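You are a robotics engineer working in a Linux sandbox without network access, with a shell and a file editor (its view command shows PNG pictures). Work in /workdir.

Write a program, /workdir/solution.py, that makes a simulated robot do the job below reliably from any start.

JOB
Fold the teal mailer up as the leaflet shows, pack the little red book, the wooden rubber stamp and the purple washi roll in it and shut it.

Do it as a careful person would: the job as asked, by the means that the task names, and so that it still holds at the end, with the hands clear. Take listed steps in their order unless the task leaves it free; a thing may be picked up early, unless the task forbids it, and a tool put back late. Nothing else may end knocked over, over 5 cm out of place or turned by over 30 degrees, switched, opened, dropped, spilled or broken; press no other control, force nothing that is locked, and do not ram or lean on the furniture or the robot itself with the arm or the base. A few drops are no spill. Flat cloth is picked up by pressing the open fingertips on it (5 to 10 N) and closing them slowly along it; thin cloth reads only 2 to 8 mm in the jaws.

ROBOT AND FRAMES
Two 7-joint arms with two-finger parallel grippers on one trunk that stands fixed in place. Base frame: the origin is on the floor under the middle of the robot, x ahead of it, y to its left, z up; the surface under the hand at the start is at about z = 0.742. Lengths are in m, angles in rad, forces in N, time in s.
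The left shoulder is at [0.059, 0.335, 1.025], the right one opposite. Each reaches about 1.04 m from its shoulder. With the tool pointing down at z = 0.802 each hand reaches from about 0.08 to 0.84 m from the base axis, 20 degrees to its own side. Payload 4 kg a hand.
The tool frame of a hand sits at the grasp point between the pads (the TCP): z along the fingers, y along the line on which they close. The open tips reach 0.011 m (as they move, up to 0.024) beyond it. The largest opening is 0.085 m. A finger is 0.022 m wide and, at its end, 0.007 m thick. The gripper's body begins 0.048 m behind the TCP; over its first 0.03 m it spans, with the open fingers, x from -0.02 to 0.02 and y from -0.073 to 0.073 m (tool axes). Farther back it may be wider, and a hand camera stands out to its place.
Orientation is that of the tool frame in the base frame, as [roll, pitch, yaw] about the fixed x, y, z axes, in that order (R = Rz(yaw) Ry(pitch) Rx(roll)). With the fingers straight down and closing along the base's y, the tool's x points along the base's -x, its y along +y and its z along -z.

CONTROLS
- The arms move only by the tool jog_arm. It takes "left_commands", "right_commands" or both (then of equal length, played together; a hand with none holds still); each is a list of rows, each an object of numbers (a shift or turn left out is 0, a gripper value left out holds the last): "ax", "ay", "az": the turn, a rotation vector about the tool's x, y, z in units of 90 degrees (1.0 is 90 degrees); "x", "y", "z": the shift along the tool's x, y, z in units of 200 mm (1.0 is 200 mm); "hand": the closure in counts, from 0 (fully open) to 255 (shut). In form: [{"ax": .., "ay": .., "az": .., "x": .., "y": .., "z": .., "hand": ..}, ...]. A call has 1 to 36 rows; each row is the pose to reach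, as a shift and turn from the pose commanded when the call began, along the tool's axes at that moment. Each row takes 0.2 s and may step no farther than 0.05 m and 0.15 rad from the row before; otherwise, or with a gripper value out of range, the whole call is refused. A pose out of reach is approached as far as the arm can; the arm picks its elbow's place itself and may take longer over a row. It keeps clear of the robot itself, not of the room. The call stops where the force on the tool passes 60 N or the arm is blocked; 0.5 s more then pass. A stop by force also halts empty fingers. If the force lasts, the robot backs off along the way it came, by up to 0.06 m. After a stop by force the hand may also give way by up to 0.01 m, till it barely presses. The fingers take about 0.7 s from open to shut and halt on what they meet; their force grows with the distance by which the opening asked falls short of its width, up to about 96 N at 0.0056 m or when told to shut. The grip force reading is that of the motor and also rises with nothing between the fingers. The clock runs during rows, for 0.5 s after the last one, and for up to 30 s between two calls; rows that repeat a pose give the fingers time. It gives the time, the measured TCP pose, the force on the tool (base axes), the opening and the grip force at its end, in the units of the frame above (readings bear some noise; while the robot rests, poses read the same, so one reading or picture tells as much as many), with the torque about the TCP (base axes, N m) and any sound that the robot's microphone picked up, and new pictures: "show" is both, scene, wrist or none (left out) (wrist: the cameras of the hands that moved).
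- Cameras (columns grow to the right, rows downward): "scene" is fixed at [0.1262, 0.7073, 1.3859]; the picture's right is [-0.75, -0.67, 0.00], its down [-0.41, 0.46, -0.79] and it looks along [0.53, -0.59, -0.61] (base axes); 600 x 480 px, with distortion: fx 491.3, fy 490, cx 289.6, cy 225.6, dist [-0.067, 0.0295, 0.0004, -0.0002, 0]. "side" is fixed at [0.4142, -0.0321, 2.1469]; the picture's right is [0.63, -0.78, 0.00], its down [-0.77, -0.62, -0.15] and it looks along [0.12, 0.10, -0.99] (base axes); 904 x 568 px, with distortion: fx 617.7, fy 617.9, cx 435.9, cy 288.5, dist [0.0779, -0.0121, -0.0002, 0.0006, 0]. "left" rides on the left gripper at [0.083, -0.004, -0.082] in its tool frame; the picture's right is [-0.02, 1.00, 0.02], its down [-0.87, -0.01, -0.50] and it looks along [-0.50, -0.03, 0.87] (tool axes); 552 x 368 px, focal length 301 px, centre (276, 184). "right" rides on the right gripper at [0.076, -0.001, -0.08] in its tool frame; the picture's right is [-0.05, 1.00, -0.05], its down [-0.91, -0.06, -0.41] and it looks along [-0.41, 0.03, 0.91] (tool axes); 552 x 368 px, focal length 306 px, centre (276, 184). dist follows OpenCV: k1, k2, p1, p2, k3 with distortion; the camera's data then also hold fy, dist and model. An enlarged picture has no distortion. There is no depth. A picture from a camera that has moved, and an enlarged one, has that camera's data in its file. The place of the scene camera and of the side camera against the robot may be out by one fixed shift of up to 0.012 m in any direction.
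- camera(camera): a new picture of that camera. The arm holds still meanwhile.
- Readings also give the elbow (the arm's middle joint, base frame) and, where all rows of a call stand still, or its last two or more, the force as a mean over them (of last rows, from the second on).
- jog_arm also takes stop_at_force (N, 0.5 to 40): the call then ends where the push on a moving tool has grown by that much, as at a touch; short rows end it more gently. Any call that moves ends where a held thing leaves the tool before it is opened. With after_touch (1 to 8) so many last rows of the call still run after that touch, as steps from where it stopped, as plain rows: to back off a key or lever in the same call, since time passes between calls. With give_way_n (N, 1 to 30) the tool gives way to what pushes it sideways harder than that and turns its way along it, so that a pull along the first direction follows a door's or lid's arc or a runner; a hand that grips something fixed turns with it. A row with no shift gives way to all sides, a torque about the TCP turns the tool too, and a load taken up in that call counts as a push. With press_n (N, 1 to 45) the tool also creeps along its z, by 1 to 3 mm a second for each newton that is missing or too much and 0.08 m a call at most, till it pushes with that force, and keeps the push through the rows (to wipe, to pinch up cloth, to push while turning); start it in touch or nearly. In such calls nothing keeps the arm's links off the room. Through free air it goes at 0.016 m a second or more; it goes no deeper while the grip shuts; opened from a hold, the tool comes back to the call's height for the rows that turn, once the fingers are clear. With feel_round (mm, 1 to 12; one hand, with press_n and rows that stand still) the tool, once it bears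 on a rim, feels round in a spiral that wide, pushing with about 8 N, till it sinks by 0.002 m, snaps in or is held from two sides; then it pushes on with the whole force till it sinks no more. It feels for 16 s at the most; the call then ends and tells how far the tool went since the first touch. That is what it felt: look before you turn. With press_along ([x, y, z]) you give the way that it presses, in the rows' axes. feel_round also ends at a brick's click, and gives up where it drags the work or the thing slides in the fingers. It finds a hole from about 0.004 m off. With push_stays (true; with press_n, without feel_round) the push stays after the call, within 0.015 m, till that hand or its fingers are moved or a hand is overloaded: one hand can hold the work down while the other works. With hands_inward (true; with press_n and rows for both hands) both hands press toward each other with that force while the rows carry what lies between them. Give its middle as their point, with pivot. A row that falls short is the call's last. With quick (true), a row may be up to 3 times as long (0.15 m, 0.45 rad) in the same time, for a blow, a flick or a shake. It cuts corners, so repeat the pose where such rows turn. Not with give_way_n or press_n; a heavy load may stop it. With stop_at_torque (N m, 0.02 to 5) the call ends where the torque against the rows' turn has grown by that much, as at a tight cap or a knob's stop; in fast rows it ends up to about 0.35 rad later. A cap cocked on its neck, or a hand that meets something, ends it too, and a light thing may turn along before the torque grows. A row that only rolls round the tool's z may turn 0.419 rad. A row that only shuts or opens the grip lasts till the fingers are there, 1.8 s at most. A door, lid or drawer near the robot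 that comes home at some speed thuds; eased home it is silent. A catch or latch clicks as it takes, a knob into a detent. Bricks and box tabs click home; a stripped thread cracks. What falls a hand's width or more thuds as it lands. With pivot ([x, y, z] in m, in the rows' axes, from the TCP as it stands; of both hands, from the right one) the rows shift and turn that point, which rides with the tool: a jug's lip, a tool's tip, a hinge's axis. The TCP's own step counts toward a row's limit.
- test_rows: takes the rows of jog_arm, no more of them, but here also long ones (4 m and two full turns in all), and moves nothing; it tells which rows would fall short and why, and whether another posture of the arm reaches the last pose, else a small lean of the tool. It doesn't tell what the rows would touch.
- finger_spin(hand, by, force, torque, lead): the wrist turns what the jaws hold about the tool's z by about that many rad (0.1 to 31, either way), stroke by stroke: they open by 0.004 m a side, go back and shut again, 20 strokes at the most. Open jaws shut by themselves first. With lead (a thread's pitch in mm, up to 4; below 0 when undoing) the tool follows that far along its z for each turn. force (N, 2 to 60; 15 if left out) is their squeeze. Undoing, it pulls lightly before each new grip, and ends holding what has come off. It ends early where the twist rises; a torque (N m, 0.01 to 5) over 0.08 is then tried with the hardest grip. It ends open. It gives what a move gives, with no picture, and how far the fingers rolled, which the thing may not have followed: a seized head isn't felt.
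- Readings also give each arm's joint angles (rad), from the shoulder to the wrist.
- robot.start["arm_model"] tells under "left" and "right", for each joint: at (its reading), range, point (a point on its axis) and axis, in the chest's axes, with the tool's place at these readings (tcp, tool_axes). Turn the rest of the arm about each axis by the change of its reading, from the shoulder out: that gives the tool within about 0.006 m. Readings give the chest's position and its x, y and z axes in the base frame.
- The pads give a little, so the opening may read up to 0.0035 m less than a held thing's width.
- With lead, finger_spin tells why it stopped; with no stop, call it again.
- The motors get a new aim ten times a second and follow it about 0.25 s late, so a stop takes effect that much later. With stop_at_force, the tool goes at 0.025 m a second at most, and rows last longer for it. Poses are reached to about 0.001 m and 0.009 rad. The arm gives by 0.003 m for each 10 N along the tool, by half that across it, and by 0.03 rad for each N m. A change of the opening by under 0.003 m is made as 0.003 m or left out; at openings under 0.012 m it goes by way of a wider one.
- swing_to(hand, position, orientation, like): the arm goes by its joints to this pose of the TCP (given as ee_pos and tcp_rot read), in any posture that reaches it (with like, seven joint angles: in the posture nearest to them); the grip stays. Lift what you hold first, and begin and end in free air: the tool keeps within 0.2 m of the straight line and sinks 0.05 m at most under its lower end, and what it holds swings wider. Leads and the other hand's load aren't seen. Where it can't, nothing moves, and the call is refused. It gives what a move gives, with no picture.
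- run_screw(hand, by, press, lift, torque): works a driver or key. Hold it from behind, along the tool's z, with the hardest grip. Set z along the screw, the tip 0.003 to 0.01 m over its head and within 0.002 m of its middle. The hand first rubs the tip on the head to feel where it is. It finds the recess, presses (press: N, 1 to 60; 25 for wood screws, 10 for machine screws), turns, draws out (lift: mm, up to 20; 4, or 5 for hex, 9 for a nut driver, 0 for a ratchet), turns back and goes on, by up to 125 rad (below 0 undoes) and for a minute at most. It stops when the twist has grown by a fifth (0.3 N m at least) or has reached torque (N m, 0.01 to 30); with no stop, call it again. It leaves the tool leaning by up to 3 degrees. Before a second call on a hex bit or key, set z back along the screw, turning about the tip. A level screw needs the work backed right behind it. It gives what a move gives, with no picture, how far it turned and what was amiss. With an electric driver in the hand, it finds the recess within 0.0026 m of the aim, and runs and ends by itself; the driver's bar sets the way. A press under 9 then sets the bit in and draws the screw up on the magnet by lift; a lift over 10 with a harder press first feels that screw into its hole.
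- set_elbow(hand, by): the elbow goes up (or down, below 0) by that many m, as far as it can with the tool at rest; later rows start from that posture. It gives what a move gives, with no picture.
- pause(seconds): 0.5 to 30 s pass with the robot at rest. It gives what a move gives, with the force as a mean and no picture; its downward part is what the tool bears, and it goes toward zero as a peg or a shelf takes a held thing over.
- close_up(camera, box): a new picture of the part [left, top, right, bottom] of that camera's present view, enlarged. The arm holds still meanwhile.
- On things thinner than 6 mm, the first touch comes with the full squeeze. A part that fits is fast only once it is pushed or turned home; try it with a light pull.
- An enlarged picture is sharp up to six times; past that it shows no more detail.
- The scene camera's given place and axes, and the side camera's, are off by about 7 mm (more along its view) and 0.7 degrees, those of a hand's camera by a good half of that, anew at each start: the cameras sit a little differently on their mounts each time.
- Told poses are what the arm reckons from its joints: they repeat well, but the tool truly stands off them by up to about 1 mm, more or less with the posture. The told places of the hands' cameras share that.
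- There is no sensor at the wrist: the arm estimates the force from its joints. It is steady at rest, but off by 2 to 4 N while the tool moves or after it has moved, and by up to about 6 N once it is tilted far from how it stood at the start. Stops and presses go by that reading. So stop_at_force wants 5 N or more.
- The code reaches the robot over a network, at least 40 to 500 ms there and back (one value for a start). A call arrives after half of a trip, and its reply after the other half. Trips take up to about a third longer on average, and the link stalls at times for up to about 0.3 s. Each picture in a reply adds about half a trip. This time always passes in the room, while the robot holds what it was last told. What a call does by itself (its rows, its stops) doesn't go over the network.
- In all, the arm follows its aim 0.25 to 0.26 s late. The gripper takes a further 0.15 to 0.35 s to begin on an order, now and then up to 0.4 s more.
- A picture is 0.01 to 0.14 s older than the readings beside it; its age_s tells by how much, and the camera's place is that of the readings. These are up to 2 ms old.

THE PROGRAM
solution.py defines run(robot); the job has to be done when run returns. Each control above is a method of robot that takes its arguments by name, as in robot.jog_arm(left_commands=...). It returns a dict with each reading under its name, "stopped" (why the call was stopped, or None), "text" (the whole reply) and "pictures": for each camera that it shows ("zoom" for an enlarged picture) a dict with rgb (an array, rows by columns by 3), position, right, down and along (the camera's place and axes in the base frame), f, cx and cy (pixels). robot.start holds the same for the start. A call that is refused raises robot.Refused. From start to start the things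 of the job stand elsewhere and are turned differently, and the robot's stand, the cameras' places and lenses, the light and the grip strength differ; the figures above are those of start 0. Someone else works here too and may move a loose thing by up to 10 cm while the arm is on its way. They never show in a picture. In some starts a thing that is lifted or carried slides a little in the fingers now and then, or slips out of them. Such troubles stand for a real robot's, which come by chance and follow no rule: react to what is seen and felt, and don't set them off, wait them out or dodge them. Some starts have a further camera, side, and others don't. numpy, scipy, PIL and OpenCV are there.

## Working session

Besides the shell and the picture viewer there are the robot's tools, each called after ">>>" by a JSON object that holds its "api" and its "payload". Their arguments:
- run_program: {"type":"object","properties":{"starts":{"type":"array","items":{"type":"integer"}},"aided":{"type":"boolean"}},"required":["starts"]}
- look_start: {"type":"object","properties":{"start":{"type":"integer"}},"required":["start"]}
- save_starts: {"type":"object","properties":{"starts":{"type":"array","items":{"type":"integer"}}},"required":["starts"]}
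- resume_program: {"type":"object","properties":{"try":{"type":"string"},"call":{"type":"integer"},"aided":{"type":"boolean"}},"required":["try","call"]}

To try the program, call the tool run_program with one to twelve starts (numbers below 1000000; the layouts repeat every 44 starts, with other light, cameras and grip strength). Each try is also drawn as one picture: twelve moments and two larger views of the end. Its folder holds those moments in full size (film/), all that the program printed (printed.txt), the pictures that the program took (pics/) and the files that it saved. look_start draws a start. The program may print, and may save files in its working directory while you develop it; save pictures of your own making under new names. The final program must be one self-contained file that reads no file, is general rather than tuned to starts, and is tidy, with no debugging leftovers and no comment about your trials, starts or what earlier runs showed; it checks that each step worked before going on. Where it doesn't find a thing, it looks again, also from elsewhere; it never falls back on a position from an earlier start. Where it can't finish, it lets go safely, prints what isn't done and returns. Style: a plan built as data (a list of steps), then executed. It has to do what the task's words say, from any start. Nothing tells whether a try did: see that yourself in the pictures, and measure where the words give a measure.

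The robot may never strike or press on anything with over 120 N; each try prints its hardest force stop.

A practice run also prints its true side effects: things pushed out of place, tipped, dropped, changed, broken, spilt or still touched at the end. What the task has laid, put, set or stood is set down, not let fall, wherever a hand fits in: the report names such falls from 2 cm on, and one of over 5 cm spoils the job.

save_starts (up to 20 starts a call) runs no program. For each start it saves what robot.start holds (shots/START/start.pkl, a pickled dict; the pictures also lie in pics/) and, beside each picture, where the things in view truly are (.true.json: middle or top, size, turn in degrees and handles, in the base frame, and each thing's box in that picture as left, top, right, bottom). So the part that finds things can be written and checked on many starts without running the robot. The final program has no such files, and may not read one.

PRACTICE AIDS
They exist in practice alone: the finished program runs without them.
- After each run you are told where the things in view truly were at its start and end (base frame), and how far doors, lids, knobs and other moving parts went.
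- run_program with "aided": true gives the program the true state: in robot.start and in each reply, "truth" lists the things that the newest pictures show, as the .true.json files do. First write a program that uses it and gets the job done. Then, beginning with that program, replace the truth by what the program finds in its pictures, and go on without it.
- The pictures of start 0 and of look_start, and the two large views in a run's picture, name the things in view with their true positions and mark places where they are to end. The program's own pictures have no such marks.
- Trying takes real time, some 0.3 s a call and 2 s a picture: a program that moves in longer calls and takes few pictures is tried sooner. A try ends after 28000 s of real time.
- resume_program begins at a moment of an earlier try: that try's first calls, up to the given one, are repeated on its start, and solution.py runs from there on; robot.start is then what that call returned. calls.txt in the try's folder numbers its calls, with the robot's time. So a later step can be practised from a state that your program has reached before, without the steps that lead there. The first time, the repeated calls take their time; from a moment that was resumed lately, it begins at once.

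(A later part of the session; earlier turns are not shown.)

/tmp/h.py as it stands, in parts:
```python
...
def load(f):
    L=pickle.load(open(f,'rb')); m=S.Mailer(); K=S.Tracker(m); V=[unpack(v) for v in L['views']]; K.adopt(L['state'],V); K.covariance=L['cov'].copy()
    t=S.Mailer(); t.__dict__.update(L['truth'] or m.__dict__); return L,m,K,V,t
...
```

>>> {"api": "run_program", "payload": {"starts": [2047,2049,2051,69], "aided": true}}

```text
start 2047: the program ran to its end; ended at 703 s after 392 calls; force stops 0; side effects: none; picture: runs/082_start2047/film.png
truly, at the start (base frame, m): teal mailer middle [0.311, 0.249, 0.75], turned -87.0 degrees; little red book middle [0.556, -0.06, 0.762], turned 51.0 degrees; teal mailer inside top [0.315, 0.25, 0.751], turned -87.0 degrees; wooden rubber stamp middle [0.447, -0.069, 0.763], turned 16.0 degrees; purple washi roll middle [0.365, -0.065, 0.763], turned -48.0 degrees; teal mailer lid middle [0.5, 0.258, 0.75], turned to -0.0 degrees (shut 90.0, open 0.0); teal mailer back wall middle [0.406, 0.254, 0.75], turned to -0.0 degrees (shut 90.0, open 0.0); order board middle [0.466, -0.064, 0.756], turned -88.0 degrees; teal mailer left lid wing middle [0.495, 0.372, 0.75], turned to 0.0 degrees (shut 90.0, open 0.0); teal mailer left back ear middle [0.399, 0.375, 0.75], turned to 0.0 degrees (shut 90.0, open 0.0); teal mailer tuck flap middle [0.59, 0.262, 0.75], turned to -0.0 degrees (shut 90.0, open 0.0); teal mailer right lid wing middle [0.505, 0.144, 0.75], turned to 0.0 degrees (shut 90.0, open 0.0); teal mailer right back ear middle [0.41, 0.132, 0.75], turned to 0.0 degrees (shut 90.0, open 0.0); teal mailer left outer wall middle [0.305, 0.384, 0.75], turned to -0.0 degrees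 (shut 90.0, open 0.0); teal mailer right inner wall middle [0.32, 0.035, 0.75], turned to 0.0 degrees (shut 90.0, open 0.0); teal mailer left wall top middle [0.303, 0.424, 0.75], turned to 0.0 degrees (shut 90.0, open 0.0)
truly, at the end (base frame, m): teal mailer middle [0.475, 0.232, 0.75], turned -90.0 degrees; teal mailer inside top [0.479, 0.232, 0.751], turned -90.0 degrees; wooden rubber stamp middle [0.449, 0.204, 0.76], turned 90.0 degrees; purple washi roll middle [0.502, 0.202, 0.759], turned -16.0 degrees; teal mailer left wall top middle [0.475, 0.327, 0.823], turned to 87.2 degrees (shut 90.0, open 0.0); teal mailer right wall top middle [0.475, 0.137, 0.823], turned to 87.9 degrees (shut 90.0, open 0.0); teal mailer left lid wing middle [0.476, 0.318, 0.793], turned to 92.7 degrees (shut 90.0, open 0.0); teal mailer lid middle [0.475, 0.232, 0.82], turned to 91.5 degrees (shut 90.0, open 0.0); teal mailer left front ear middle [0.442, 0.327, 0.785], turned to 89.5 degrees (shut 90.0, open 0.0); teal mailer right back ear middle [0.507, 0.137, 0.785], turned to 89.5 degrees (shut 90.0, open 0.0); teal mailer left inner wall middle [0.475, 0.324, 0.787], turned to 92.3 degrees (shut 90.0, open 0.0); teal mailer left outer wall middle [0.475, 0.331, 0.787], turned to 89.6 degrees (shut 90.0, open 0.0); teal mailer right outer wall middle [0.475, 0.134, 0.787], turned to 89.6 degrees (shut 90.0, open 0.0); teal mailer right lid wing middle [0.477, 0.146, 0.793], turned to 92.6 degrees (shut 90.0, open 0.0); teal mailer left back ear middle [0.507, 0.327, 0.785], turned to 89.5 degrees (shut 90.0, open 0.0); teal mailer right inner wall middle [0.475, 0.141, 0.787], turned to 91.5 degrees (shut 90.0, open 0.0)
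truly, parts that move: teal mailer lid turns from 90 (shut) to 0 (open) degrees: -0 at the start, -26.4 to 91.5 on the way, 91.5 at the end; teal mailer back wall turns from 90 (shut) to 0 (open) degrees: -0 at the start, -0 to 163.2 on the way, 90.8 at the end; teal mailer left lid wing turns from 90 (shut) to 0 (open) degrees: 0 at the start, 0 to 158.8 on the way, 92.7 at the end; teal mailer left back ear turns from 90 (shut) to 0 (open) degrees: 0 at the start, -78.8 to 163.4 on the way, 89.5 at the end; teal mailer tuck flap turns from 90 (shut) to 0 (open) degrees: -0 at the start, -0.1 to 120.8 on the way, 88.2 at the end; teal mailer right lid wing turns from 90 (shut) to 0 (open) degrees: 0 at the start, 0 to 160 on the way, 92.6 at the end; teal mailer right back ear turns from 90 (shut) to 0 (open) degrees: 0 at the start, -78.8 to 162.2 on the way, 89.5 at the end; teal mailer left outer wall turns from 90 (shut) to 0 (open) degrees: -0 at the start, -0 to 90.4 on the way, 89.6 at the end

start 2049: the program ran to its end; ended at 725 s after 375 calls; force stops 0; side effects: none; picture: runs/082_start2049/film.png
truly, at the start (base frame, m): teal mailer middle [0.446, 0.297, 0.744], turned -77.0 degrees; little red book middle [0.575, -0.17, 0.757], turned -45.0 degrees; teal mailer inside top [0.45, 0.297, 0.746], turned -77.0 degrees; wooden rubber stamp middle [0.504, -0.123, 0.757], turned 11.0 degrees; purple washi roll middle [0.427, -0.131, 0.757], turned -33.0 degrees; teal mailer back wall middle [0.539, 0.318, 0.744], turned to -0.0 degrees (shut 90.0, open 0.0); teal mailer left back ear middle [0.511, 0.436, 0.744], turned to 0.0 degrees (shut 90.0, open 0.0); teal mailer left outer wall middle [0.416, 0.428, 0.744], turned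 to -0.0 degrees (shut 90.0, open 0.0); teal mailer lid middle [0.631, 0.338, 0.744], turned to -0.0 degrees (shut 90.0, open 0.0); teal mailer left lid wing middle [0.605, 0.45, 0.744], turned to 0.0 degrees (shut 90.0, open 0.0); teal mailer left wall top middle [0.407, 0.467, 0.744], turned to 0.0 degrees (shut 90.0, open 0.0); order board middle [0.502, -0.149, 0.75], turned -96.0 degrees; teal mailer right back ear middle [0.564, 0.199, 0.744], turned to 0.0 degrees (shut 90.0, open 0.0); teal mailer left inner wall middle [0.399, 0.505, 0.744], turned to 0.0 degrees (shut 90.0, open 0.0); teal mailer front wall middle [0.353, 0.276, 0.744], turned to 0.0 degrees (shut 90.0, open 0.0); teal mailer left front ear middle [0.327, 0.394, 0.744], turned to -0.0 degrees (shut 90.0, open 0.0)
truly, at the end (base frame, m): teal mailer middle [0.493, 0.197, 0.744], turned -90.0 degrees; little red book middle [0.497, 0.247, 0.754], turned -2.0 degrees; teal mailer inside top [0.497, 0.197, 0.746], turned -90.0 degrees; wooden rubber stamp middle [0.465, 0.17, 0.754], turned 90.0 degrees; purple washi roll middle [0.519, 0.167, 0.754], turned -3.0 degrees; teal mailer left wall top middle [0.492, 0.292, 0.818], turned to 86.9 degrees (shut 90.0, open 0.0); teal mailer right wall top middle [0.493, 0.101, 0.818], turned to 86.4 degrees (shut 90.0, open 0.0); teal mailer left lid wing middle [0.494, 0.282, 0.788], turned to 93.3 degrees (shut 90.0, open 0.0); teal mailer right back ear middle [0.525, 0.102, 0.779], turned to 89.5 degrees (shut 90.0, open 0.0); teal mailer lid middle [0.493, 0.197, 0.815], turned to 91.5 degrees (shut 90.0, open 0.0); teal mailer left front ear middle [0.459, 0.292, 0.78], turned to 89.5 degrees (shut 90.0, open 0.0); teal mailer left inner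 wall middle [0.492, 0.288, 0.782], turned to 92.5 degrees (shut 90.0, open 0.0); teal mailer left outer wall middle [0.492, 0.295, 0.781], turned to 89.6 degrees (shut 90.0, open 0.0); teal mailer right outer wall middle [0.493, 0.098, 0.781], turned to 89.6 degrees (shut 90.0, open 0.0); teal mailer right lid wing middle [0.495, 0.111, 0.788], turned to 92.8 degrees (shut 90.0, open 0.0); teal mailer right inner wall middle [0.493, 0.105, 0.782], turned to 93.0 degrees (shut 90.0, open 0.0)
truly, parts that move: teal mailer back wall turns from 90 (shut) to 0 (open) degrees: -0 at the start, -0 to 163.1 on the way, 90.8 at the end; teal mailer left back ear turns from 90 (shut) to 0 (open) degrees: 0 at the start, -78.8 to 162.9 on the way, 89.5 at the end; teal mailer left outer wall turns from 90 (shut) to 0 (open) degrees: -0 at the start, -0 to 90.3 on the way, 89.6 at the end; teal mailer lid turns from 90 (shut) to 0 (open) degrees: -0 at the start, -26.3 to 91.5 on the way, 91.5 at the end; teal mailer left lid wing turns from 90 (shut) to 0 (open) degrees: 0 at the start, 0 to 160 on the way, 93.3 at the end; teal mailer left wall top turns from 90 (shut) to 0 (open) degrees: 0 at the start, 0 to 98.9 on the way, 86.9 at the end; teal mailer right back ear turns from 90 (shut) to 0 (open) degrees: 0 at the start, -78.8 to 162.1 on the way, 89.5 at the end; teal mailer left inner wall turns from 90 (shut) to 0 (open) degrees: 0 at the start, 0 to 109.3 on the way, 92.5 at the end

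start 2051: the program ran to its end; ended at 686 s after 390 calls; force stops 0; side effects: none; picture: runs/082_start2051/film.png
truly, at the start (base frame, m): teal mailer middle [0.339, 0.202, 0.742], turned -77.0 degrees; little red book middle [0.598, -0.184, 0.754], turned -82.0 degrees; teal mailer inside top [0.343, 0.203, 0.743], turned -77.0 degrees; wooden rubber stamp middle [0.486, -0.208, 0.755], turned -157.0 degrees; purple washi roll middle [0.396, -0.204, 0.755], turned -24.0 degrees; teal mailer lid middle [0.523, 0.244, 0.742], turned to -0.0 degrees (shut 90.0, open 0.0); teal mailer tuck flap middle [0.611, 0.264, 0.742], turned to -0.0 degrees (shut 90.0, open 0.0); teal mailer left lid wing middle [0.498, 0.355, 0.742], turned to 0.0 degrees (shut 90.0, open 0.0); teal mailer back wall middle [0.432, 0.223, 0.742], turned to -0.0 degrees (shut 90.0, open 0.0); order board middle [0.498, -0.189, 0.747], turned -82.0 degrees; teal mailer left back ear middle [0.404, 0.341, 0.742], turned to 0.0 degrees (shut 90.0, open 0.0); teal mailer right lid wing middle [0.548, 0.132, 0.742], turned to 0.0 degrees (shut 90.0, open 0.0); teal mailer right back ear middle [0.457, 0.104, 0.742], turned to 0.0 degrees (shut 90.0, open 0.0); teal mailer left outer wall middle [0.309, 0.333, 0.742], turned to -0.0 degrees (shut 90.0, open 0.0); mailer leaflet middle [0.882, 0.299, 0.873], turned -93.0 degrees; teal mailer left wall top middle [0.3, 0.372, 0.742], turned to 0.0 degrees (shut 90.0, open 0.0)
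truly, at the end (base frame, m): teal mailer middle [0.5, 0.2, 0.742], turned -90.0 degrees; little red book middle [0.503, 0.247, 0.751], turned 180.0 degrees; teal mailer inside top [0.504, 0.2, 0.743], turned -90.0 degrees; wooden rubber stamp middle [0.475, 0.174, 0.752], turned -90.0 degrees; purple washi roll middle [0.526, 0.171, 0.752], turned 7.0 degrees; teal mailer left wall top middle [0.499, 0.295, 0.815], turned to 87.3 degrees (shut 90.0, open 0.0); teal mailer right wall top middle [0.501, 0.105, 0.815], turned to 86.4 degrees (shut 90.0, open 0.0); teal mailer left lid wing middle [0.501, 0.286, 0.785], turned to 93.5 degrees (shut 90.0, open 0.0); teal mailer lid middle [0.5, 0.2, 0.812], turned to 91.4 degrees (shut 90.0, open 0.0); teal mailer right back ear middle [0.533, 0.105, 0.777], turned to 89.5 degrees (shut 90.0, open 0.0); teal mailer left front ear middle [0.467, 0.295, 0.777], turned to 89.5 degrees (shut 90.0, open 0.0); teal mailer left inner wall middle [0.5, 0.292, 0.779], turned to 92.2 degrees (shut 90.0, open 0.0); teal mailer left outer wall middle [0.499, 0.299, 0.779], turned to 89.6 degrees (shut 90.0, open 0.0); teal mailer right outer wall middle [0.501, 0.102, 0.779], turned to 89.6 degrees (shut 90.0, open 0.0); teal mailer right lid wing middle [0.502, 0.115, 0.785], turned to 92.6 degrees (shut 90.0, open 0.0); teal mailer right inner wall middle [0.501, 0.109, 0.779], turned to 93.0 degrees (shut 90.0, open 0.0)
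truly, parts that move: teal mailer lid turns from 90 (shut) to 0 (open) degrees: -0 at the start, -26.4 to 91.5 on the way, 91.4 at the end; teal mailer tuck flap turns from 90 (shut) to 0 (open) degrees: -0 at the start, -0.2 to 120.4 on the way, 88.2 at the end; teal mailer left lid wing turns from 90 (shut) to 0 (open) degrees: 0 at the start, 0 to 160 on the way, 93.5 at the end; teal mailer back wall turns from 90 (shut) to 0 (open) degrees: -0 at the start, -0 to 163.1 on the way, 90.9 at the end; teal mailer left back ear turns from 90 (shut) to 0 (open) degrees: 0 at the start, -78.8 to 165.9 on the way, 89.5 at the end; teal mailer right lid wing turns from 90 (shut) to 0 (open) degrees: 0 at the start, 0 to 158.4 on the way, 92.6 at the end; teal mailer right back ear turns from 90 (shut) to 0 (open) degrees: 0 at the start, -78.8 to 162 on the way, 89.5 at the end; teal mailer left outer wall turns from 90 (shut) to 0 (open) degrees: -0 at the start, -0 to 90.4 on the way, 89.6 at the end

start 69: the program ran to its end; ended at 822 s after 427 calls; force stops 0; side effects: none; picture: runs/082_start69/film.png
truly, at the start (base frame, m): teal mailer middle [0.446, 0.297, 0.744], turned -77.0 degrees; little red book middle [0.575, -0.17, 0.757], turned -45.0 degrees; teal mailer inside top [0.45, 0.297, 0.746], turned -77.0 degrees; wooden rubber stamp middle [0.504, -0.123, 0.757], turned 11.0 degrees; purple washi roll middle [0.427, -0.131, 0.757], turned -33.0 degrees; teal mailer back wall middle [0.539, 0.318, 0.744], turned to -0.0 degrees (shut 90.0, open 0.0); teal mailer right outer wall middle [0.475, 0.165, 0.744], turned to -0.0 degrees (shut 90.0, open 0.0); teal mailer right back ear middle [0.564, 0.199, 0.744], turned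 to 0.0 degrees (shut 90.0, open 0.0); order board middle [0.502, -0.149, 0.75], turned -96.0 degrees; teal mailer front wall middle [0.353, 0.276, 0.744], turned to 0.0 degrees (shut 90.0, open 0.0); teal mailer right wall top middle [0.484, 0.126, 0.744], turned to 0.0 degrees (shut 90.0, open 0.0); teal mailer right front ear middle [0.381, 0.158, 0.744], turned to -0.0 degrees (shut 90.0, open 0.0); teal mailer right inner wall middle [0.493, 0.088, 0.744], turned to 0.0 degrees (shut 90.0, open 0.0); teal mailer lid middle [0.631, 0.338, 0.744], turned to -0.0 degrees (shut 90.0, open 0.0); teal mailer right lid wing middle [0.656, 0.227, 0.744], turned to 0.0 degrees (shut 90.0, open 0.0); teal mailer left back ear middle [0.511, 0.436, 0.744], turned to 0.0 degrees (shut 90.0, open 0.0)
truly, at the end (base frame, m): teal mailer middle [0.511, 0.2, 0.744], turned -92.0 degrees; little red book middle [0.52, 0.248, 0.754], turned -4.0 degrees; wooden rubber stamp middle [0.489, 0.172, 0.754], turned 89.0 degrees; purple washi roll middle [0.541, 0.168, 0.754], turned -9.0 degrees; teal mailer left wall top middle [0.514, 0.295, 0.817], turned to 90.3 degrees (shut 90.0, open 0.0); teal mailer right wall top middle [0.508, 0.105, 0.818], turned to 87.7 degrees (shut 90.0, open 0.0); teal mailer left lid wing middle [0.515, 0.286, 0.788], turned to 92.6 degrees (shut 90.0, open 0.0); teal mailer lid middle [0.512, 0.2, 0.815], turned to 91.5 degrees (shut 90.0, open 0.0); teal mailer left front ear middle [0.481, 0.296, 0.78], turned to 89.5 degrees (shut 90.0, open 0.0); teal mailer right back ear middle [0.54, 0.104, 0.779], turned to 89.5 degrees (shut 90.0, open 0.0); teal mailer left inner wall middle [0.514, 0.292, 0.781], turned to 89.2 degrees (shut 90.0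, open 0.0); teal mailer left outer wall middle [0.514, 0.299, 0.781], turned to 89.6 degrees (shut 90.0, open 0.0); teal mailer right outer wall middle [0.508, 0.102, 0.781], turned to 89.6 degrees (shut 90.0, open 0.0); teal mailer right lid wing middle [0.51, 0.115, 0.788], turned to 94.2 degrees (shut 90.0, open 0.0); teal mailer right inner wall middle [0.508, 0.109, 0.782], turned to 91.8 degrees (shut 90.0, open 0.0); teal mailer left back ear middle [0.546, 0.294, 0.779], turned to 89.5 degrees (shut 90.0, open 0.0)
truly, parts that move: teal mailer back wall turns from 90 (shut) to 0 (open) degrees: -0 at the start, -0 to 154.1 on the way, 90.8 at the end; teal mailer right outer wall turns from 90 (shut) to 0 (open) degrees: -0 at the start, -0 to 90.4 on the way, 89.6 at the end; teal mailer right back ear turns from 90 (shut) to 0 (open) degrees: 0 at the start, -45.9 to 158.7 on the way, 89.5 at the end; teal mailer front wall turns from 90 (shut) to 0 (open) degrees: 0 at the start, 0 to 161.5 on the way, 89.4 at the end; teal mailer right wall top turns from 90 (shut) to 0 (open) degrees: 0 at the start, 0 to 99.2 on the way, 87.7 at the end; teal mailer right front ear turns from 90 (shut) to 0 (open) degrees: -0 at the start, -78.7 to 172 on the way, 89.5 at the end; teal mailer right inner wall turns from 90 (shut) to 0 (open) degrees: 0 at the start, 0 to 100.6 on the way, 91.8 at the end; teal mailer lid turns from 90 (shut) to 0 (open) degrees: -0 at the start, -21 to 91.5 on the way, 91.5 at the end
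```

```bash
cd /workdir && cp dev/final_076.py solution.py; for s in 2047 2051; do grep -A4 "== 3" runs/082_start$s/log.txt | cut -c1-125; done; for s in 2049 69; do dev/s 82 $s 5 | head -18 | sed 's/ J(.*//' ; done; python3 - <<'EOF'
import glob,re,numpy as np,pickle
s=pickle.load(open(glob.glob('shots/*/start.pkl')[0],'rb'))
am=s['arm_model']['left']; js=am['joints'] if isinstance(am,dict) and 'joints' in am else am
try: print([j['range'] for j in js])
except Exception as e: print(type(am), list(am)[:5])
for f in sorted(glob.glob('runs/082*/log.txt')):
    J={'L':[],'R':[]}; step=0
    for l in open(f):
        if l.startswith('=='): step=int(l.split()[1])
        for h,j in re.findall(r'([LR])\([^J]*J\(([^)]*)\)',l): J[h].append([*map(float,j.split()),step])
    for h,v in J.items():
        v=np.array(v); print(f.split('/')[1],h,'min',v[:,:7].min(0),'max',v[:,:7].max(0),'j2 min at step',v[v[:,1].argmin(),7])
EOF
```

```text
== 3 measure where the blank lies
1 8s go_freely L(106.3 111.2 190.3) e(-0.4 0.4 0.2) F(-0 -2 0) w85.1 J(-0.9 0.4 -1.0 1.9 0.4 1.0 2.2) R(-30.5 -185.2 189.3) e
4   LOOK moved(5 1 -0) 1.00 zerr-2.7
5 14s go_freely L(101.5 106.9 89.3) e(0.0 0.4 -0.8) F(1 -1 1) w85.1 J(-0.2 0.4 -0.1 2.1 0.1 0.6 -0.4) R(60.1 -185.8 89.5) e(0
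8   LOOK moved(0 -1 0) 0.95
--
== 30 fold the tuck flap in
349 630s go_freely L(90.1 80.2 30.0) e(-1.8 0.3 -0.1) F(-0 -2 2) w0.0 J(-0.7 1.2 -0.4 1.3 -0.4 1.2 0.5)
352   LOOK moved(0 -0 0) 0.81
353 632s back_the_box L(70.6 80.7 30.2) e(-1.3 0.7 0.2) F(-1 -1 1) w0.0 J(-0.7 1.1 -0.4 1.4 -0.5 1.2 0.6)
354 639s fold_flap R(-19.4 -60.5 172.9) e(-0.3 -0.6 0.9) F(-3 -1 5) w2.9 g28 J(0.5 1.1 -0.1 2.1 -2.4 1.7 1.9)
--
== 31 change hands
359 646s go_freely L(14.5 -19.9 183.4) e(-2.2 0.1 0.6) F(0 0 0) w50.4 J(0.3 0.6 0.1 1.4 -0.1 1.4 -1.7)
360 647s go_freely L(16.8 -19.8 182.3) F(0 -1 -0) w50.4 J(0.3 0.6 0.1 1.4 -0.1 1.4 -1.7)
361 648s take_ridge L(16.7 -19.8 170.6) e(-0.0 0.3 2.6) F(-0 -0 6) w51.2 J(0.3 0.6 0.1 1.4 -0.1 1.3 -1.7)
362 651s leave_flap R(-21.7 -60.3 175.5) e(-0.3 0.1 -0.1) F(-3 0 0) w17.9 J(0.5 1.1 -0.1 2.1 -2.4 1.7 1.9)
--
== 32 tuck the flap in
372 666s lower_ridge L(-6.8 -17.7 122.8) e(0.8 0.3 1.7) F(0 -1 4) w48.0 g4 J(0.3 0.5 0.1 1.7 -0.1 1.0 -1.8)
375   LOOK moved(2 0 -0) 0.96 lid=41 flap=117
376 672s lower_ridge L(-17.9 -18.1 92.1) e(-0.3 -0.1 1.4) F(-0 -0 3) w52.0 g3 J(0.6 0.4 0.2 2.2 0.1 0.3 -2.0)
379   LOOK moved(1 0 -0) 0.96 lid=64
--
== 33 press the lid home
385 683s press_lid_home L(-39.9 0.0 100.5) e(0.0 0.0 0.5) F(-0 -2 -1) w0.0 J(0.3 0.4 0.1 2.0 -0.1 0.8 -1.8)
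386 690s press_lid_home L(-39.5 0.6 71.9) e(0.4 0.6 6.9) F(-1 2 16) w0.0 J(0.3 0.5 0.1 2.0 -0.1 0.7 -1.7)
387 697s press_lid_home L(-39.3 0.6 71.9) e(0.5 0.6 6.9) F(-1 2 16) w0.0 J(0.3 0.5 0.1 2.0 -0.1 0.7 -1.7)
388 700s press_lid_home L(-40.1 0.1 85.1) e(-0.2 0.1 0.1) F(0 -1 1) w0.0 J(0.3 0.4 0.1 2.0 -0.1 0.7 -1.7)
== 3 measure where the blank lies
3 12s go_freely L(84.8 59.6 190.2) e(0.0 0.2 0.1) F(2 1 -1) w85.2 J(-0.6 0.4 -1.0 1.9 0.4 1.0 1.9) R(-30.9 -184.9 190.1) e(-0
6   LOOK moved(3 -2 0) 1.00 zerr1.8
7 17s go_freely L(93.1 95.4 90.4) e(0.0 -0.2 0.3) F(-0 -1 -1) w85.2 J(-0.0 0.4 -0.1 2.1 0.1 0.6 -0.5) R(60.3 -184.6 90.1) e(0
10   LOOK moved(0 -0 0) 0.95
--
== 30 fold the tuck flap in
348 614s go_freely L(92.5 80.9 30.4) e(0.6 0.9 0.3) F(-2 2 1) w0.0 J(-0.6 1.2 -0.3 1.3 -0.6 1.2 0.6)
351   LOOK moved(2 -0 0) 0.93
352 616s back_the_box L(72.4 80.2 30.4) e(0.5 0.3 0.3) F(0 2 1) w0.0 J(-0.6 1.1 -0.3 1.4 -0.6 1.2 0.6)
353 623s fold_flap R(-19.4 -59.9 172.1) e(-0.4 -0.0 0.2) F(-1 -0 2) w2.9 g56 J(0.2 1.2 -0.3 2.1 -2.2 1.5 2.1)
--
== 31 change hands
358 632s go_freely L(13.7 -19.1 185.2) e(-0.2 0.8 0.5) F(1 -0 -1) w50.8 J(0.4 0.6 0.2 1.3 -0.2 1.4 -1.7)
359 633s take_ridge L(14.3 -19.2 170.2) e(0.4 0.7 0.5) F(1 -1 0) w50.8 J(0.4 0.7 0.2 1.3 -0.2 1.4 -1.7)
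360 636s leave_flap R(-22.2 -59.7 175.4) e(-0.3 -0.2 -0.3) F(2 0 -1) w18.0 J(0.2 1.2 -0.3 2.1 -2.2 1.5 2.1)
361 638s leave_flap R(-71.2 -154.4 162.0) e(0.3 -0.0 -0.2) F(1 1 -1) w18.0 J(0.0 1.2 -0.2 2.3 -2.0 1.6 2.3)
--
== 32 tuck the flap in
370 650s lower_ridge L(-6.7 -18.2 123.7) e(1.1 0.4 2.2) F(1 1 3) w46.4 g4 J(0.5 0.6 0.2 1.6 -0.2 1.0 -1.7)
373   LOOK moved(1 2 0) 0.83 lid=42 flap=120
374 655s lower_ridge L(-19.7 -19.7 92.4) e(0.2 0.3 1.3) F(0 1 5) w49.6 g3 J(0.7 0.4 0.4 2.1 -0.1 0.3 -1.9)
377   LOOK moved(0 -0 -0) 0.89 lid=64
--
== 33 press the lid home
383 666s press_lid_home L(-40.0 0.5 100.2) e(0.0 0.4 0.2) F(-1 0 -0) w0.0 J(0.5 0.5 0.2 1.9 -0.2 0.8 -1.7)
384 674s press_lid_home L(-38.8 0.3 71.5) e(1.1 0.3 6.5) F(-2 1 15) w0.0 J(0.5 0.5 0.2 1.9 -0.2 0.7 -1.7)
385 680s press_lid_home L(-38.8 0.2 71.5) e(1.1 0.2 6.5) F(-3 1 15) w0.0 J(0.5 0.5 0.2 1.9 -0.2 0.7 -1.7)
386 683s press_lid_home L(-39.5 0.7 85.3) e(0.5 0.6 0.3) F(0 -1 -0) w0.0 J(0.5 0.5 0.2 1.9 -0.2 0.8 -1.7)
# 082_start2049
== 5 raise the front wall
20 45s go_freely L(42.0 12.5 15.4) e(0.0 0.5 -0.4) F(-2 1 0) w0.0
21 47s hold_down L(41.9 12.4 8.0) e(-0.2 0.5 15.1) F(-4 4 38) w0.0
24 LOOK(0 0 -0) 0.99
25 50s lower_beside lF(-4 4 38) R(-115.1 -30.0 2.1) e(-2.3 0.1 0.1) F(-3 1 3) w45.5 g2
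26 52s lower_beside lF(-4 4 38) R(-112.1 -30.2 3.9) e(0.1 -0.1 1.0) F(0 1 3) w44.9
27 54s lift_by_edge lF(-4 4 38) R(-108.7 -28.6 3.8) e(-2.9 1.5 0.8) F(-3 0 4) w45.5
28 56s lift_by_edge lF(-4 4 37) R(-107.6 -28.5 3.6) e(-8.6 1.5 0.4) F(-12 -2 6) w46.9 g7
29 58s lift_by_edge lF(-4 4 37) R(-106.7 -28.5 3.2) e(-12.3 1.6 -0.1) F(-17 -3 8) w47.9 g10
30 65s lift_by_edge lF(-2 5 36) R(-104.9 -29.8 58.1) e(0.3 0.2 -0.7) F(2 2 0) w44.9
33 LOOK(3 0 1) 0.99 front=26
34 72s raise_front lF(-3 4 36) R(8.8 -38.8 41.8) e(-3.7 3.5 7.0) F(-11 0 11) w46.9 g6
35 74s crease_down lF(-2 4 36) R(11.5 -38.6 38.1) e(-3.5 3.7 7.7) F(-12 0 12) w46.9 g6
36 75s crease_down lF(-2 4 36) R(14.3 -38.6 33.0) e(-2.8 3.7 7.3) F(-9 2 11) w46.5 g4
37 77s crease_down lF(-2 4 36) R(16.3 -38.9 28.7) e(-2.6 3.4 7.7) F(-8 2 12) w46.5 g4
38 79s crease_down lF(-2 4 36) R(17.2 -38.7 27.2) e(-2.7 3.6 11.1) F(-11 -1 17) w47.2 g7
39 81s crease_down lF(-2 4 35) R(18.0 -38.8 26.2) e(-2.6 3.5 15.1) F(-13 -3 23) w47.5 g8
# 082_start69
== 5 raise the front wall
19 38s go_freely L(42.3 12.0 15.4) e(0.2 0.0 -0.5) F(-2 2 1) w0.0
20 40s hold_down L(42.7 11.6 8.6) e(0.5 -0.3 15.7) F(-6 6 41) w0.0
23 LOOK(0 0 -0) 0.99
24 43s lower_beside lF(-5 6 41) R(-115.9 -29.7 1.8) e(-3.2 0.4 -0.2) F(-4 0 1) w45.2
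25 46s lower_beside lF(-5 6 42) R(-112.9 -29.6 3.3) e(-0.7 0.4 0.4) F(0 0 1) w44.8
26 47s lift_by_edge lF(-5 6 41) R(-108.7 -29.0 3.4) e(-2.9 1.0 0.3) F(-4 1 2) w45.2
27 49s lift_by_edge lF(-1 5 40) R(-105.3 -29.6 3.2) e(-6.3 0.5 0.1) F(-9 -1 3) w45.6 g4
28 50s lift_by_edge lF(2 5 37) R(-101.7 -29.2 2.8) e(-9.5 0.9 -0.6) F(-13 -1 4) w45.6 g7
29 52s lift_by_edge lF(4 5 37) R(-99.1 -29.4 3.0) e(-10.6 0.7 -1.0) F(-15 -2 4) w45.6 g8
30 53s lift_by_edge lF(5 5 37) R(-98.2 -29.3 3.0) e(-11.7 0.8 -1.5) F(-16 -2 4) w46.0 g8
31 54s lift_by_edge lF(6 5 36) R(-96.9 -29.5 3.0) e(-12.3 0.6 -2.0) F(-17 -2 3) w46.0 g8
32 60s lift_by_edge lF(6 6 38) R(-95.3 -30.1 61.0) e(-1.0 -0.0 0.6) F(0 0 1) w44.8
35 LOOK(9 0 1) 0.99 front=27
36 67s raise_front lF(5 4 37) R(8.7 -39.3 41.1) e(-3.9 3.0 6.6) F(-6 0 8) w45.2 g5
37 69s crease_down lF(5 4 37) R(11.3 -39.2 38.0) e(-3.7 3.1 7.8) F(-8 -1 10) w45.6 g5
38 71s crease_down lF(5 4 37) R(14.1 -39.2 32.9) e(-3.0 3.1 7.4) F(-7 -1 9) w45.6 g5
<class 'dict'> ['at', 'range', 'point', 'axis', 'slides']
082_start2047 L min [-1.2  0.2 -1.   0.8 -1.  -0.1 -2. ] max [0.6 1.2 0.3 2.4 0.4 1.9 2.2] j2 min at step 33.0
082_start2047 R min [ 0.1  0.4 -0.6  0.5 -2.4  0.5 -2. ] max [1.5 1.2 0.7 2.4 0.7 1.8 2.3] j2 min at step 3.0
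082_start2049 L min [-1.3  0.3 -1.5  0.8 -0.9 -0.1 -2.2] max [0.6 1.2 0.2 2.3 0.7 1.8 1.8] j2 min at step 33.0
082_start2049 R min [-0.2  0.3 -0.8  0.7 -2.2  0.4 -2.1] max [1.4 1.2 0.4 2.3 0.8 1.7 2.2] j2 min at step 22.0
082_start2051 L min [-1.1  0.3 -1.   0.8 -1.2 -0.1 -1.9] max [0.7 1.2 0.4 2.5 0.4 1.9 1.9] j2 min at step 7.0
082_start2051 R min [-0.2  0.3 -0.9  0.6 -2.2  0.3 -2.1] max [1.3 1.3 0.4 2.3 1.1 1.6 2.3] j2 min at step 22.0
082_start69 L min [-1.1  0.3 -1.   0.8 -1.  -0.1 -1.9] max [0.7 1.2 0.3 2.3 0.4 1.9 2.2] j2 min at step 33.0
082_start69 R min [-0.2  0.3 -0.8  0.7 -2.3  0.4 -2.2] max [1.4 1.2 0.4 2.3 0.8 1.8 2.3] j2 min at step 22.0
```

```bash
cd /workdir && grep -o "^[0-9]* .*book([^)]*)" runs/082_start2047/log.txt | cut -c1-150 | tail -3; dev/final && cp solution.py dev/final_083.py && diff dev/final_076.py solution.py; grep -n "DEV_\|open(\|pickle\|print(" solution.py | cut -c1-140
```

```text
248   LOOK moved(1 -0 -0) 0.89 book(-16 13 108 0)
276   LOOK moved(1 0 0) 0.90 book(4 43 11 0)
unused def run
1793 lines 140 max width 0 over 140
161c161
< ARM, FOLDED_ARM, WRIST, OPEN = 705.0, 250.0, 310.0, 85.0
---
> ARM, BENT_ARM, FOLDED_ARM, WRIST, OPEN = 705.0, 350.0, 250.0, 310.0, 85.0
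256c256
<         """The pose, drawn level toward the shoulder as far as the arm's length calls for."""
---
>         """The pose, moved level so that the arm is neither overstretched nor tips back over its shoulder."""
259c259,260
<         return pose._replace(tcp=pose.tcp - (wrist - wrist[2] * Z) * max(0, 1 - np.sqrt(ARM ** 2 - wrist[2] ** 2) / level))
---
>         easy = np.clip(level, BENT_ARM, np.sqrt(ARM ** 2 - wrist[2] ** 2))
>         return pose._replace(tcp=pose.tcp + (wrist - wrist[2] * Z) * (easy / level - 1))
871a873,883
> def lower_beside(job, hand, edge):
>     """Set a pad down beside a cut edge, stepping over the table's edge if it meets that. Tells the pad's height."""
>     hands = job.hands
>     hands.go(hand, edge.beside(6, -0.8), edge.beside(3, -0.8), step=5)
>     held_off = hands.held_off(hand)
>     if held_off[2] > 0.9 or held_off @ edge.inward > -1.2:
>         return -0.8
>     hands.go(hand, edge.beside(9, -0.8), edge.beside(9, 3), edge.beside(2.5, 3), edge.beside(2.5, 0.2), step=2)
>     return 0.2
> 
> 
878,879c890,891
<     hands.go(hand, edge.beside(6, -0.8), edge.beside(3, -0.8), step=5)
<     free, depth, given, height = hands.force(hand), -3.0, 0.0, -0.8
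---
>     height = lower_beside(job, hand, edge)
>     free, depth, given = hands.force(hand), -3.0, 0.0
1787:            print(f"Could not {step.what}: {trouble}.")
1788:            print("Not done: " + "; ".join(left.what for left in PLAN[index:]) + ".")
1793:    print("The mailer is folded, packed and shut.")
```

>>> {"api": "run_program", "payload": {"starts": [2085,2086,2087,2088,2089,2090,2091,2092,2093,2094,2095,2096]}}

```text
start 2085: the program ran to its end; ended at 678 s after 390 calls; force stops 0; side effects: none; picture: runs/083_start2085/film.png
truly, at the start (base frame, m): teal mailer middle [0.342, 0.246, 0.737], turned -99.0 degrees; little red book middle [0.489, -0.152, 0.749], turned -51.0 degrees; teal mailer inside top [0.346, 0.246, 0.738], turned -99.0 degrees; wooden rubber stamp middle [0.403, -0.179, 0.75], turned 101.0 degrees; purple washi roll middle [0.338, -0.152, 0.75], turned 165.0 degrees; order board middle [0.407, -0.154, 0.742], turned -88.0 degrees; teal mailer back wall middle [0.437, 0.232, 0.737], turned to -0.0 degrees (shut 90.0, open 0.0); teal mailer lid middle [0.529, 0.218, 0.737], turned to -0.0 degrees (shut 90.0, open 0.0); teal mailer left back ear middle [0.453, 0.353, 0.737], turned to 0.0 degrees (shut 90.0, open 0.0); teal mailer left lid wing middle [0.546, 0.331, 0.737], turned to 0.0 degrees (shut 90.0, open 0.0); teal mailer right inner wall middle [0.31, 0.035, 0.737], turned to 0.0 degrees (shut 90.0, open 0.0); teal mailer tuck flap middle [0.618, 0.205, 0.737], turned to -0.0 degrees (shut 90.0, open 0.0); teal mailer right lid wing middle [0.512, 0.105, 0.737], turned to 0.0 degrees (shut 90.0, open 0.0); teal mailer right back ear middle [0.417, 0.112, 0.737], turned to 0.0 degrees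 (shut 90.0, open 0.0); teal mailer left outer wall middle [0.362, 0.38, 0.737], turned to -0.0 degrees (shut 90.0, open 0.0); teal mailer right wall top middle [0.316, 0.074, 0.737], turned to 0.0 degrees (shut 90.0, open 0.0)
truly, at the end (base frame, m): teal mailer middle [0.501, 0.204, 0.737], turned -91.0 degrees; little red book middle [0.507, 0.253, 0.746], turned -2.0 degrees; teal mailer inside top [0.505, 0.204, 0.738], turned -91.0 degrees; wooden rubber stamp middle [0.475, 0.179, 0.747], turned 89.0 degrees; purple washi roll middle [0.528, 0.175, 0.747], turned -165.0 degrees; teal mailer left wall top middle [0.502, 0.299, 0.81], turned to 86.3 degrees (shut 90.0, open 0.0); teal mailer right wall top middle [0.5, 0.109, 0.81], turned to 87.0 degrees (shut 90.0, open 0.0); teal mailer left lid wing middle [0.504, 0.29, 0.78], turned to 92.5 degrees (shut 90.0, open 0.0); teal mailer lid middle [0.502, 0.204, 0.807], turned to 91.5 degrees (shut 90.0, open 0.0); teal mailer left front ear middle [0.469, 0.3, 0.772], turned to 89.5 degrees (shut 90.0, open 0.0); teal mailer right back ear middle [0.532, 0.109, 0.771], turned to 89.5 degrees (shut 90.0, open 0.0); teal mailer left inner wall middle [0.502, 0.296, 0.774], turned to 93.1 degrees (shut 90.0, open 0.0); teal mailer left outer wall middle [0.502, 0.303, 0.773], turned to 89.6 degrees (shut 90.0, open 0.0); teal mailer right outer wall middle [0.5, 0.106, 0.773], turned to 89.6 degrees (shut 90.0, open 0.0); teal mailer right lid wing middle [0.502, 0.119, 0.78], turned to 93.9 degrees (shut 90.0, open 0.0); teal mailer right inner wall middle [0.5, 0.113, 0.774], turned to 92.4 degrees (shut 90.0, open 0.0)
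truly, parts that move: teal mailer back wall turns from 90 (shut) to 0 (open) degrees: -0 at the start, -0 to 163.2 on the way, 90.8 at the end; teal mailer lid turns from 90 (shut) to 0 (open) degrees: -0 at the start, -26.5 to 91.5 on the way, 91.5 at the end; teal mailer left back ear turns from 90 (shut) to 0 (open) degrees: 0 at the start, -78.8 to 167.3 on the way, 89.5 at the end; teal mailer left lid wing turns from 90 (shut) to 0 (open) degrees: 0 at the start, 0 to 158.6 on the way, 92.5 at the end; teal mailer right inner wall turns from 90 (shut) to 0 (open) degrees: 0 at the start, 0 to 109.2 on the way, 92.4 at the end; teal mailer tuck flap turns from 90 (shut) to 0 (open) degrees: -0 at the start, -0.1 to 119.5 on the way, 88.2 at the end; teal mailer right lid wing turns from 90 (shut) to 0 (open) degrees: 0 at the start, 0 to 160.7 on the way, 93.9 at the end; teal mailer right back ear turns from 90 (shut) to 0 (open) degrees: 0 at the start, -78.8 to 163.1 on the way, 89.5 at the end
The mailer is folded, packed and shut.

start 2086: the program ran to its end; ended at 766 s after 376 calls; force stops 0; side effects: none; picture: runs/083_start2086/film.png
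truly, at the start (base frame, m): teal mailer middle [0.576, 0.203, 0.75], turned -114.0 degrees; little red book middle [0.661, -0.212, 0.762], turned -91.0 degrees; teal mailer inside top [0.579, 0.201, 0.751], turned -114.0 degrees; wooden rubber stamp middle [0.589, -0.181, 0.763], turned 118.0 degrees; purple washi roll middle [0.515, -0.177, 0.762], turned -175.0 degrees; teal mailer front wall middle [0.488, 0.241, 0.75], turned to 0.0 degrees (shut 90.0, open 0.0); teal mailer right front ear middle [0.441, 0.13, 0.75], turned to -0.0 degrees (shut 90.0, open 0.0); order board middle [0.587, -0.19, 0.756], turned -94.0 degrees; teal mailer left front ear middle [0.538, 0.352, 0.75], turned to -0.0 degrees (shut 90.0, open 0.0); teal mailer right outer wall middle [0.521, 0.079, 0.75], turned to -0.0 degrees (shut 90.0, open 0.0); teal mailer left outer wall middle [0.63, 0.327, 0.75], turned to -0.0 degrees (shut 90.0, open 0.0); teal mailer back wall middle [0.663, 0.164, 0.75], turned to -0.0 degrees (shut 90.0, open 0.0); teal mailer right wall top middle [0.505, 0.043, 0.75], turned to 0.0 degrees (shut 90.0, open 0.0); teal mailer right back ear middle [0.613, 0.054, 0.75], turned to 0.0 degrees (shut 90.0, open 0.0); teal mailer left wall top middle [0.646, 0.363, 0.75], turned to 0.0 degrees (shut 90.0, open 0.0); teal mailer right inner wall middle [0.489, 0.007, 0.75], turned to 0.0 degrees (shut 90.0, open 0.0)
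truly, at the end (base frame, m): teal mailer middle [0.493, 0.195, 0.75], turned -89.0 degrees; little red book middle [0.494, 0.24, 0.759], turned -179.0 degrees; teal mailer inside top [0.497, 0.195, 0.751], turned -89.0 degrees; wooden rubber stamp middle [0.47, 0.169, 0.76], turned -89.0 degrees; purple washi roll middle [0.523, 0.166, 0.759], turned -143.0 degrees; teal mailer left wall top middle [0.491, 0.29, 0.823], turned to 88.2 degrees (shut 90.0, open 0.0); teal mailer right wall top middle [0.495, 0.1, 0.823], turned to 86.3 degrees (shut 90.0, open 0.0); teal mailer left lid wing middle [0.493, 0.281, 0.793], turned to 93.5 degrees (shut 90.0, open 0.0); teal mailer lid middle [0.494, 0.195, 0.82], turned to 91.5 degrees (shut 90.0, open 0.0); teal mailer right back ear middle [0.527, 0.101, 0.784], turned to 89.5 degrees (shut 90.0, open 0.0); teal mailer left front ear middle [0.459, 0.29, 0.785], turned to 89.5 degrees (shut 90.0, open 0.0); teal mailer left inner wall middle [0.492, 0.287, 0.787], turned to 91.3 degrees (shut 90.0, open 0.0); teal mailer left outer wall middle [0.491, 0.294, 0.786], turned to 89.6 degrees (shut 90.0, open 0.0); teal mailer right outer wall middle [0.496, 0.097, 0.786], turned to 89.6 degrees (shut 90.0, open 0.0); teal mailer right lid wing middle [0.497, 0.11, 0.793], turned to 93.7 degrees (shut 90.0, open 0.0); teal mailer right inner wall middle [0.495, 0.104, 0.787], turned to 93.2 degrees (shut 90.0, open 0.0)
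truly, parts that move: teal mailer front wall turns from 90 (shut) to 0 (open) degrees: 0 at the start, 0 to 161.4 on the way, 89.4 at the end; teal mailer right front ear turns from 90 (shut) to 0 (open) degrees: -0 at the start, -78.4 to 171.7 on the way, 89.5 at the end; teal mailer left front ear turns from 90 (shut) to 0 (open) degrees: -0 at the start, -78.4 to 171.4 on the way, 89.5 at the end; teal mailer right outer wall turns from 90 (shut) to 0 (open) degrees: -0 at the start, -0 to 90.4 on the way, 89.6 at the end; teal mailer left outer wall turns from 90 (shut) to 0 (open) degrees: -0 at the start, -0 to 90.3 on the way, 89.6 at the end; teal mailer back wall turns from 90 (shut) to 0 (open) degrees: -0 at the start, -0 to 162.6 on the way, 90.8 at the end; teal mailer right wall top turns from 90 (shut) to 0 (open) degrees: 0 at the start, -0.4 to 99.2 on the way, 86.3 at the end; teal mailer right back ear turns from 90 (shut) to 0 (open) degrees: 0 at the start, -78.8 to 159.8 on the way, 89.5 at the end
The mailer is folded, packed and shut.

start 2087: the program ran to its end; ended at 706 s after 396 calls; force stops 0; side effects: none; picture: runs/083_start2087/film.png
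truly, at the start (base frame, m): teal mailer middle [0.447, 0.197, 0.748], turned -101.0 degrees; little red book middle [0.518, -0.193, 0.761], turned 11.0 degrees; teal mailer inside top [0.451, 0.196, 0.749], turned -101.0 degrees; wooden rubber stamp middle [0.434, -0.196, 0.761], turned -85.0 degrees; purple washi roll middle [0.362, -0.186, 0.76], turned -4.0 degrees; teal mailer back wall middle [0.541, 0.179, 0.748], turned to -0.0 degrees (shut 90.0, open 0.0); order board middle [0.432, -0.212, 0.754], turned -93.0 degrees; teal mailer right back ear middle [0.517, 0.06, 0.748], turned to 0.0 degrees (shut 90.0, open 0.0); teal mailer lid middle [0.633, 0.162, 0.748], turned to -0.0 degrees (shut 90.0, open 0.0); teal mailer left back ear middle [0.562, 0.299, 0.748], turned to 0.0 degrees (shut 90.0, open 0.0); teal mailer right outer wall middle [0.422, 0.065, 0.748], turned to -0.0 degrees (shut 90.0, open 0.0); teal mailer left outer wall middle [0.472, 0.33, 0.748], turned to -0.0 degrees (shut 90.0, open 0.0); teal mailer front wall middle [0.353, 0.215, 0.748], turned to 0.0 degrees (shut 90.0, open 0.0); teal mailer right lid wing middle [0.611, 0.05, 0.748], turned to 0.0 degrees (shut 90.0, open 0.0); teal mailer left lid wing middle [0.654, 0.274, 0.748], turned to 0.0 degrees (shut 90.0, open 0.0); teal mailer right wall top middle [0.414, 0.025, 0.748], turned to 0.0 degrees (shut 90.0, open 0.0)
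truly, at the end (base frame, m): teal mailer middle [0.488, 0.199, 0.748], turned -89.0 degrees; little red book middle [0.489, 0.251, 0.757], turned 178.0 degrees; teal mailer inside top [0.492, 0.199, 0.749], turned -89.0 degrees; wooden rubber stamp middle [0.463, 0.172, 0.758], turned -90.0 degrees; purple washi roll middle [0.512, 0.17, 0.757], turned 27.0 degrees; teal mailer left wall top middle [0.487, 0.294, 0.821], turned to 87.3 degrees (shut 90.0, open 0.0); teal mailer right wall top middle [0.49, 0.104, 0.821], turned to 86.5 degrees (shut 90.0, open 0.0); teal mailer left lid wing middle [0.489, 0.285, 0.791], turned to 92.0 degrees (shut 90.0, open 0.0); teal mailer lid middle [0.489, 0.199, 0.819], turned to 91.5 degrees (shut 90.0, open 0.0); teal mailer left front ear middle [0.454, 0.294, 0.783], turned to 89.5 degrees (shut 90.0, open 0.0); teal mailer left inner wall middle [0.487, 0.29, 0.785], turned to 92.1 degrees (shut 90.0, open 0.0); teal mailer left outer wall middle [0.487, 0.298, 0.785], turned to 89.6 degrees (shut 90.0, open 0.0); teal mailer right back ear middle [0.522, 0.104, 0.783], turned to 89.5 degrees (shut 90.0, open 0.0); teal mailer left back ear middle [0.519, 0.295, 0.783], turned to 89.5 degrees (shut 90.0, open 0.0); teal mailer right outer wall middle [0.49, 0.1, 0.785], turned to 89.6 degrees (shut 90.0, open 0.0); teal mailer right lid wing middle [0.491, 0.114, 0.791], turned to 94.0 degrees (shut 90.0, open 0.0)
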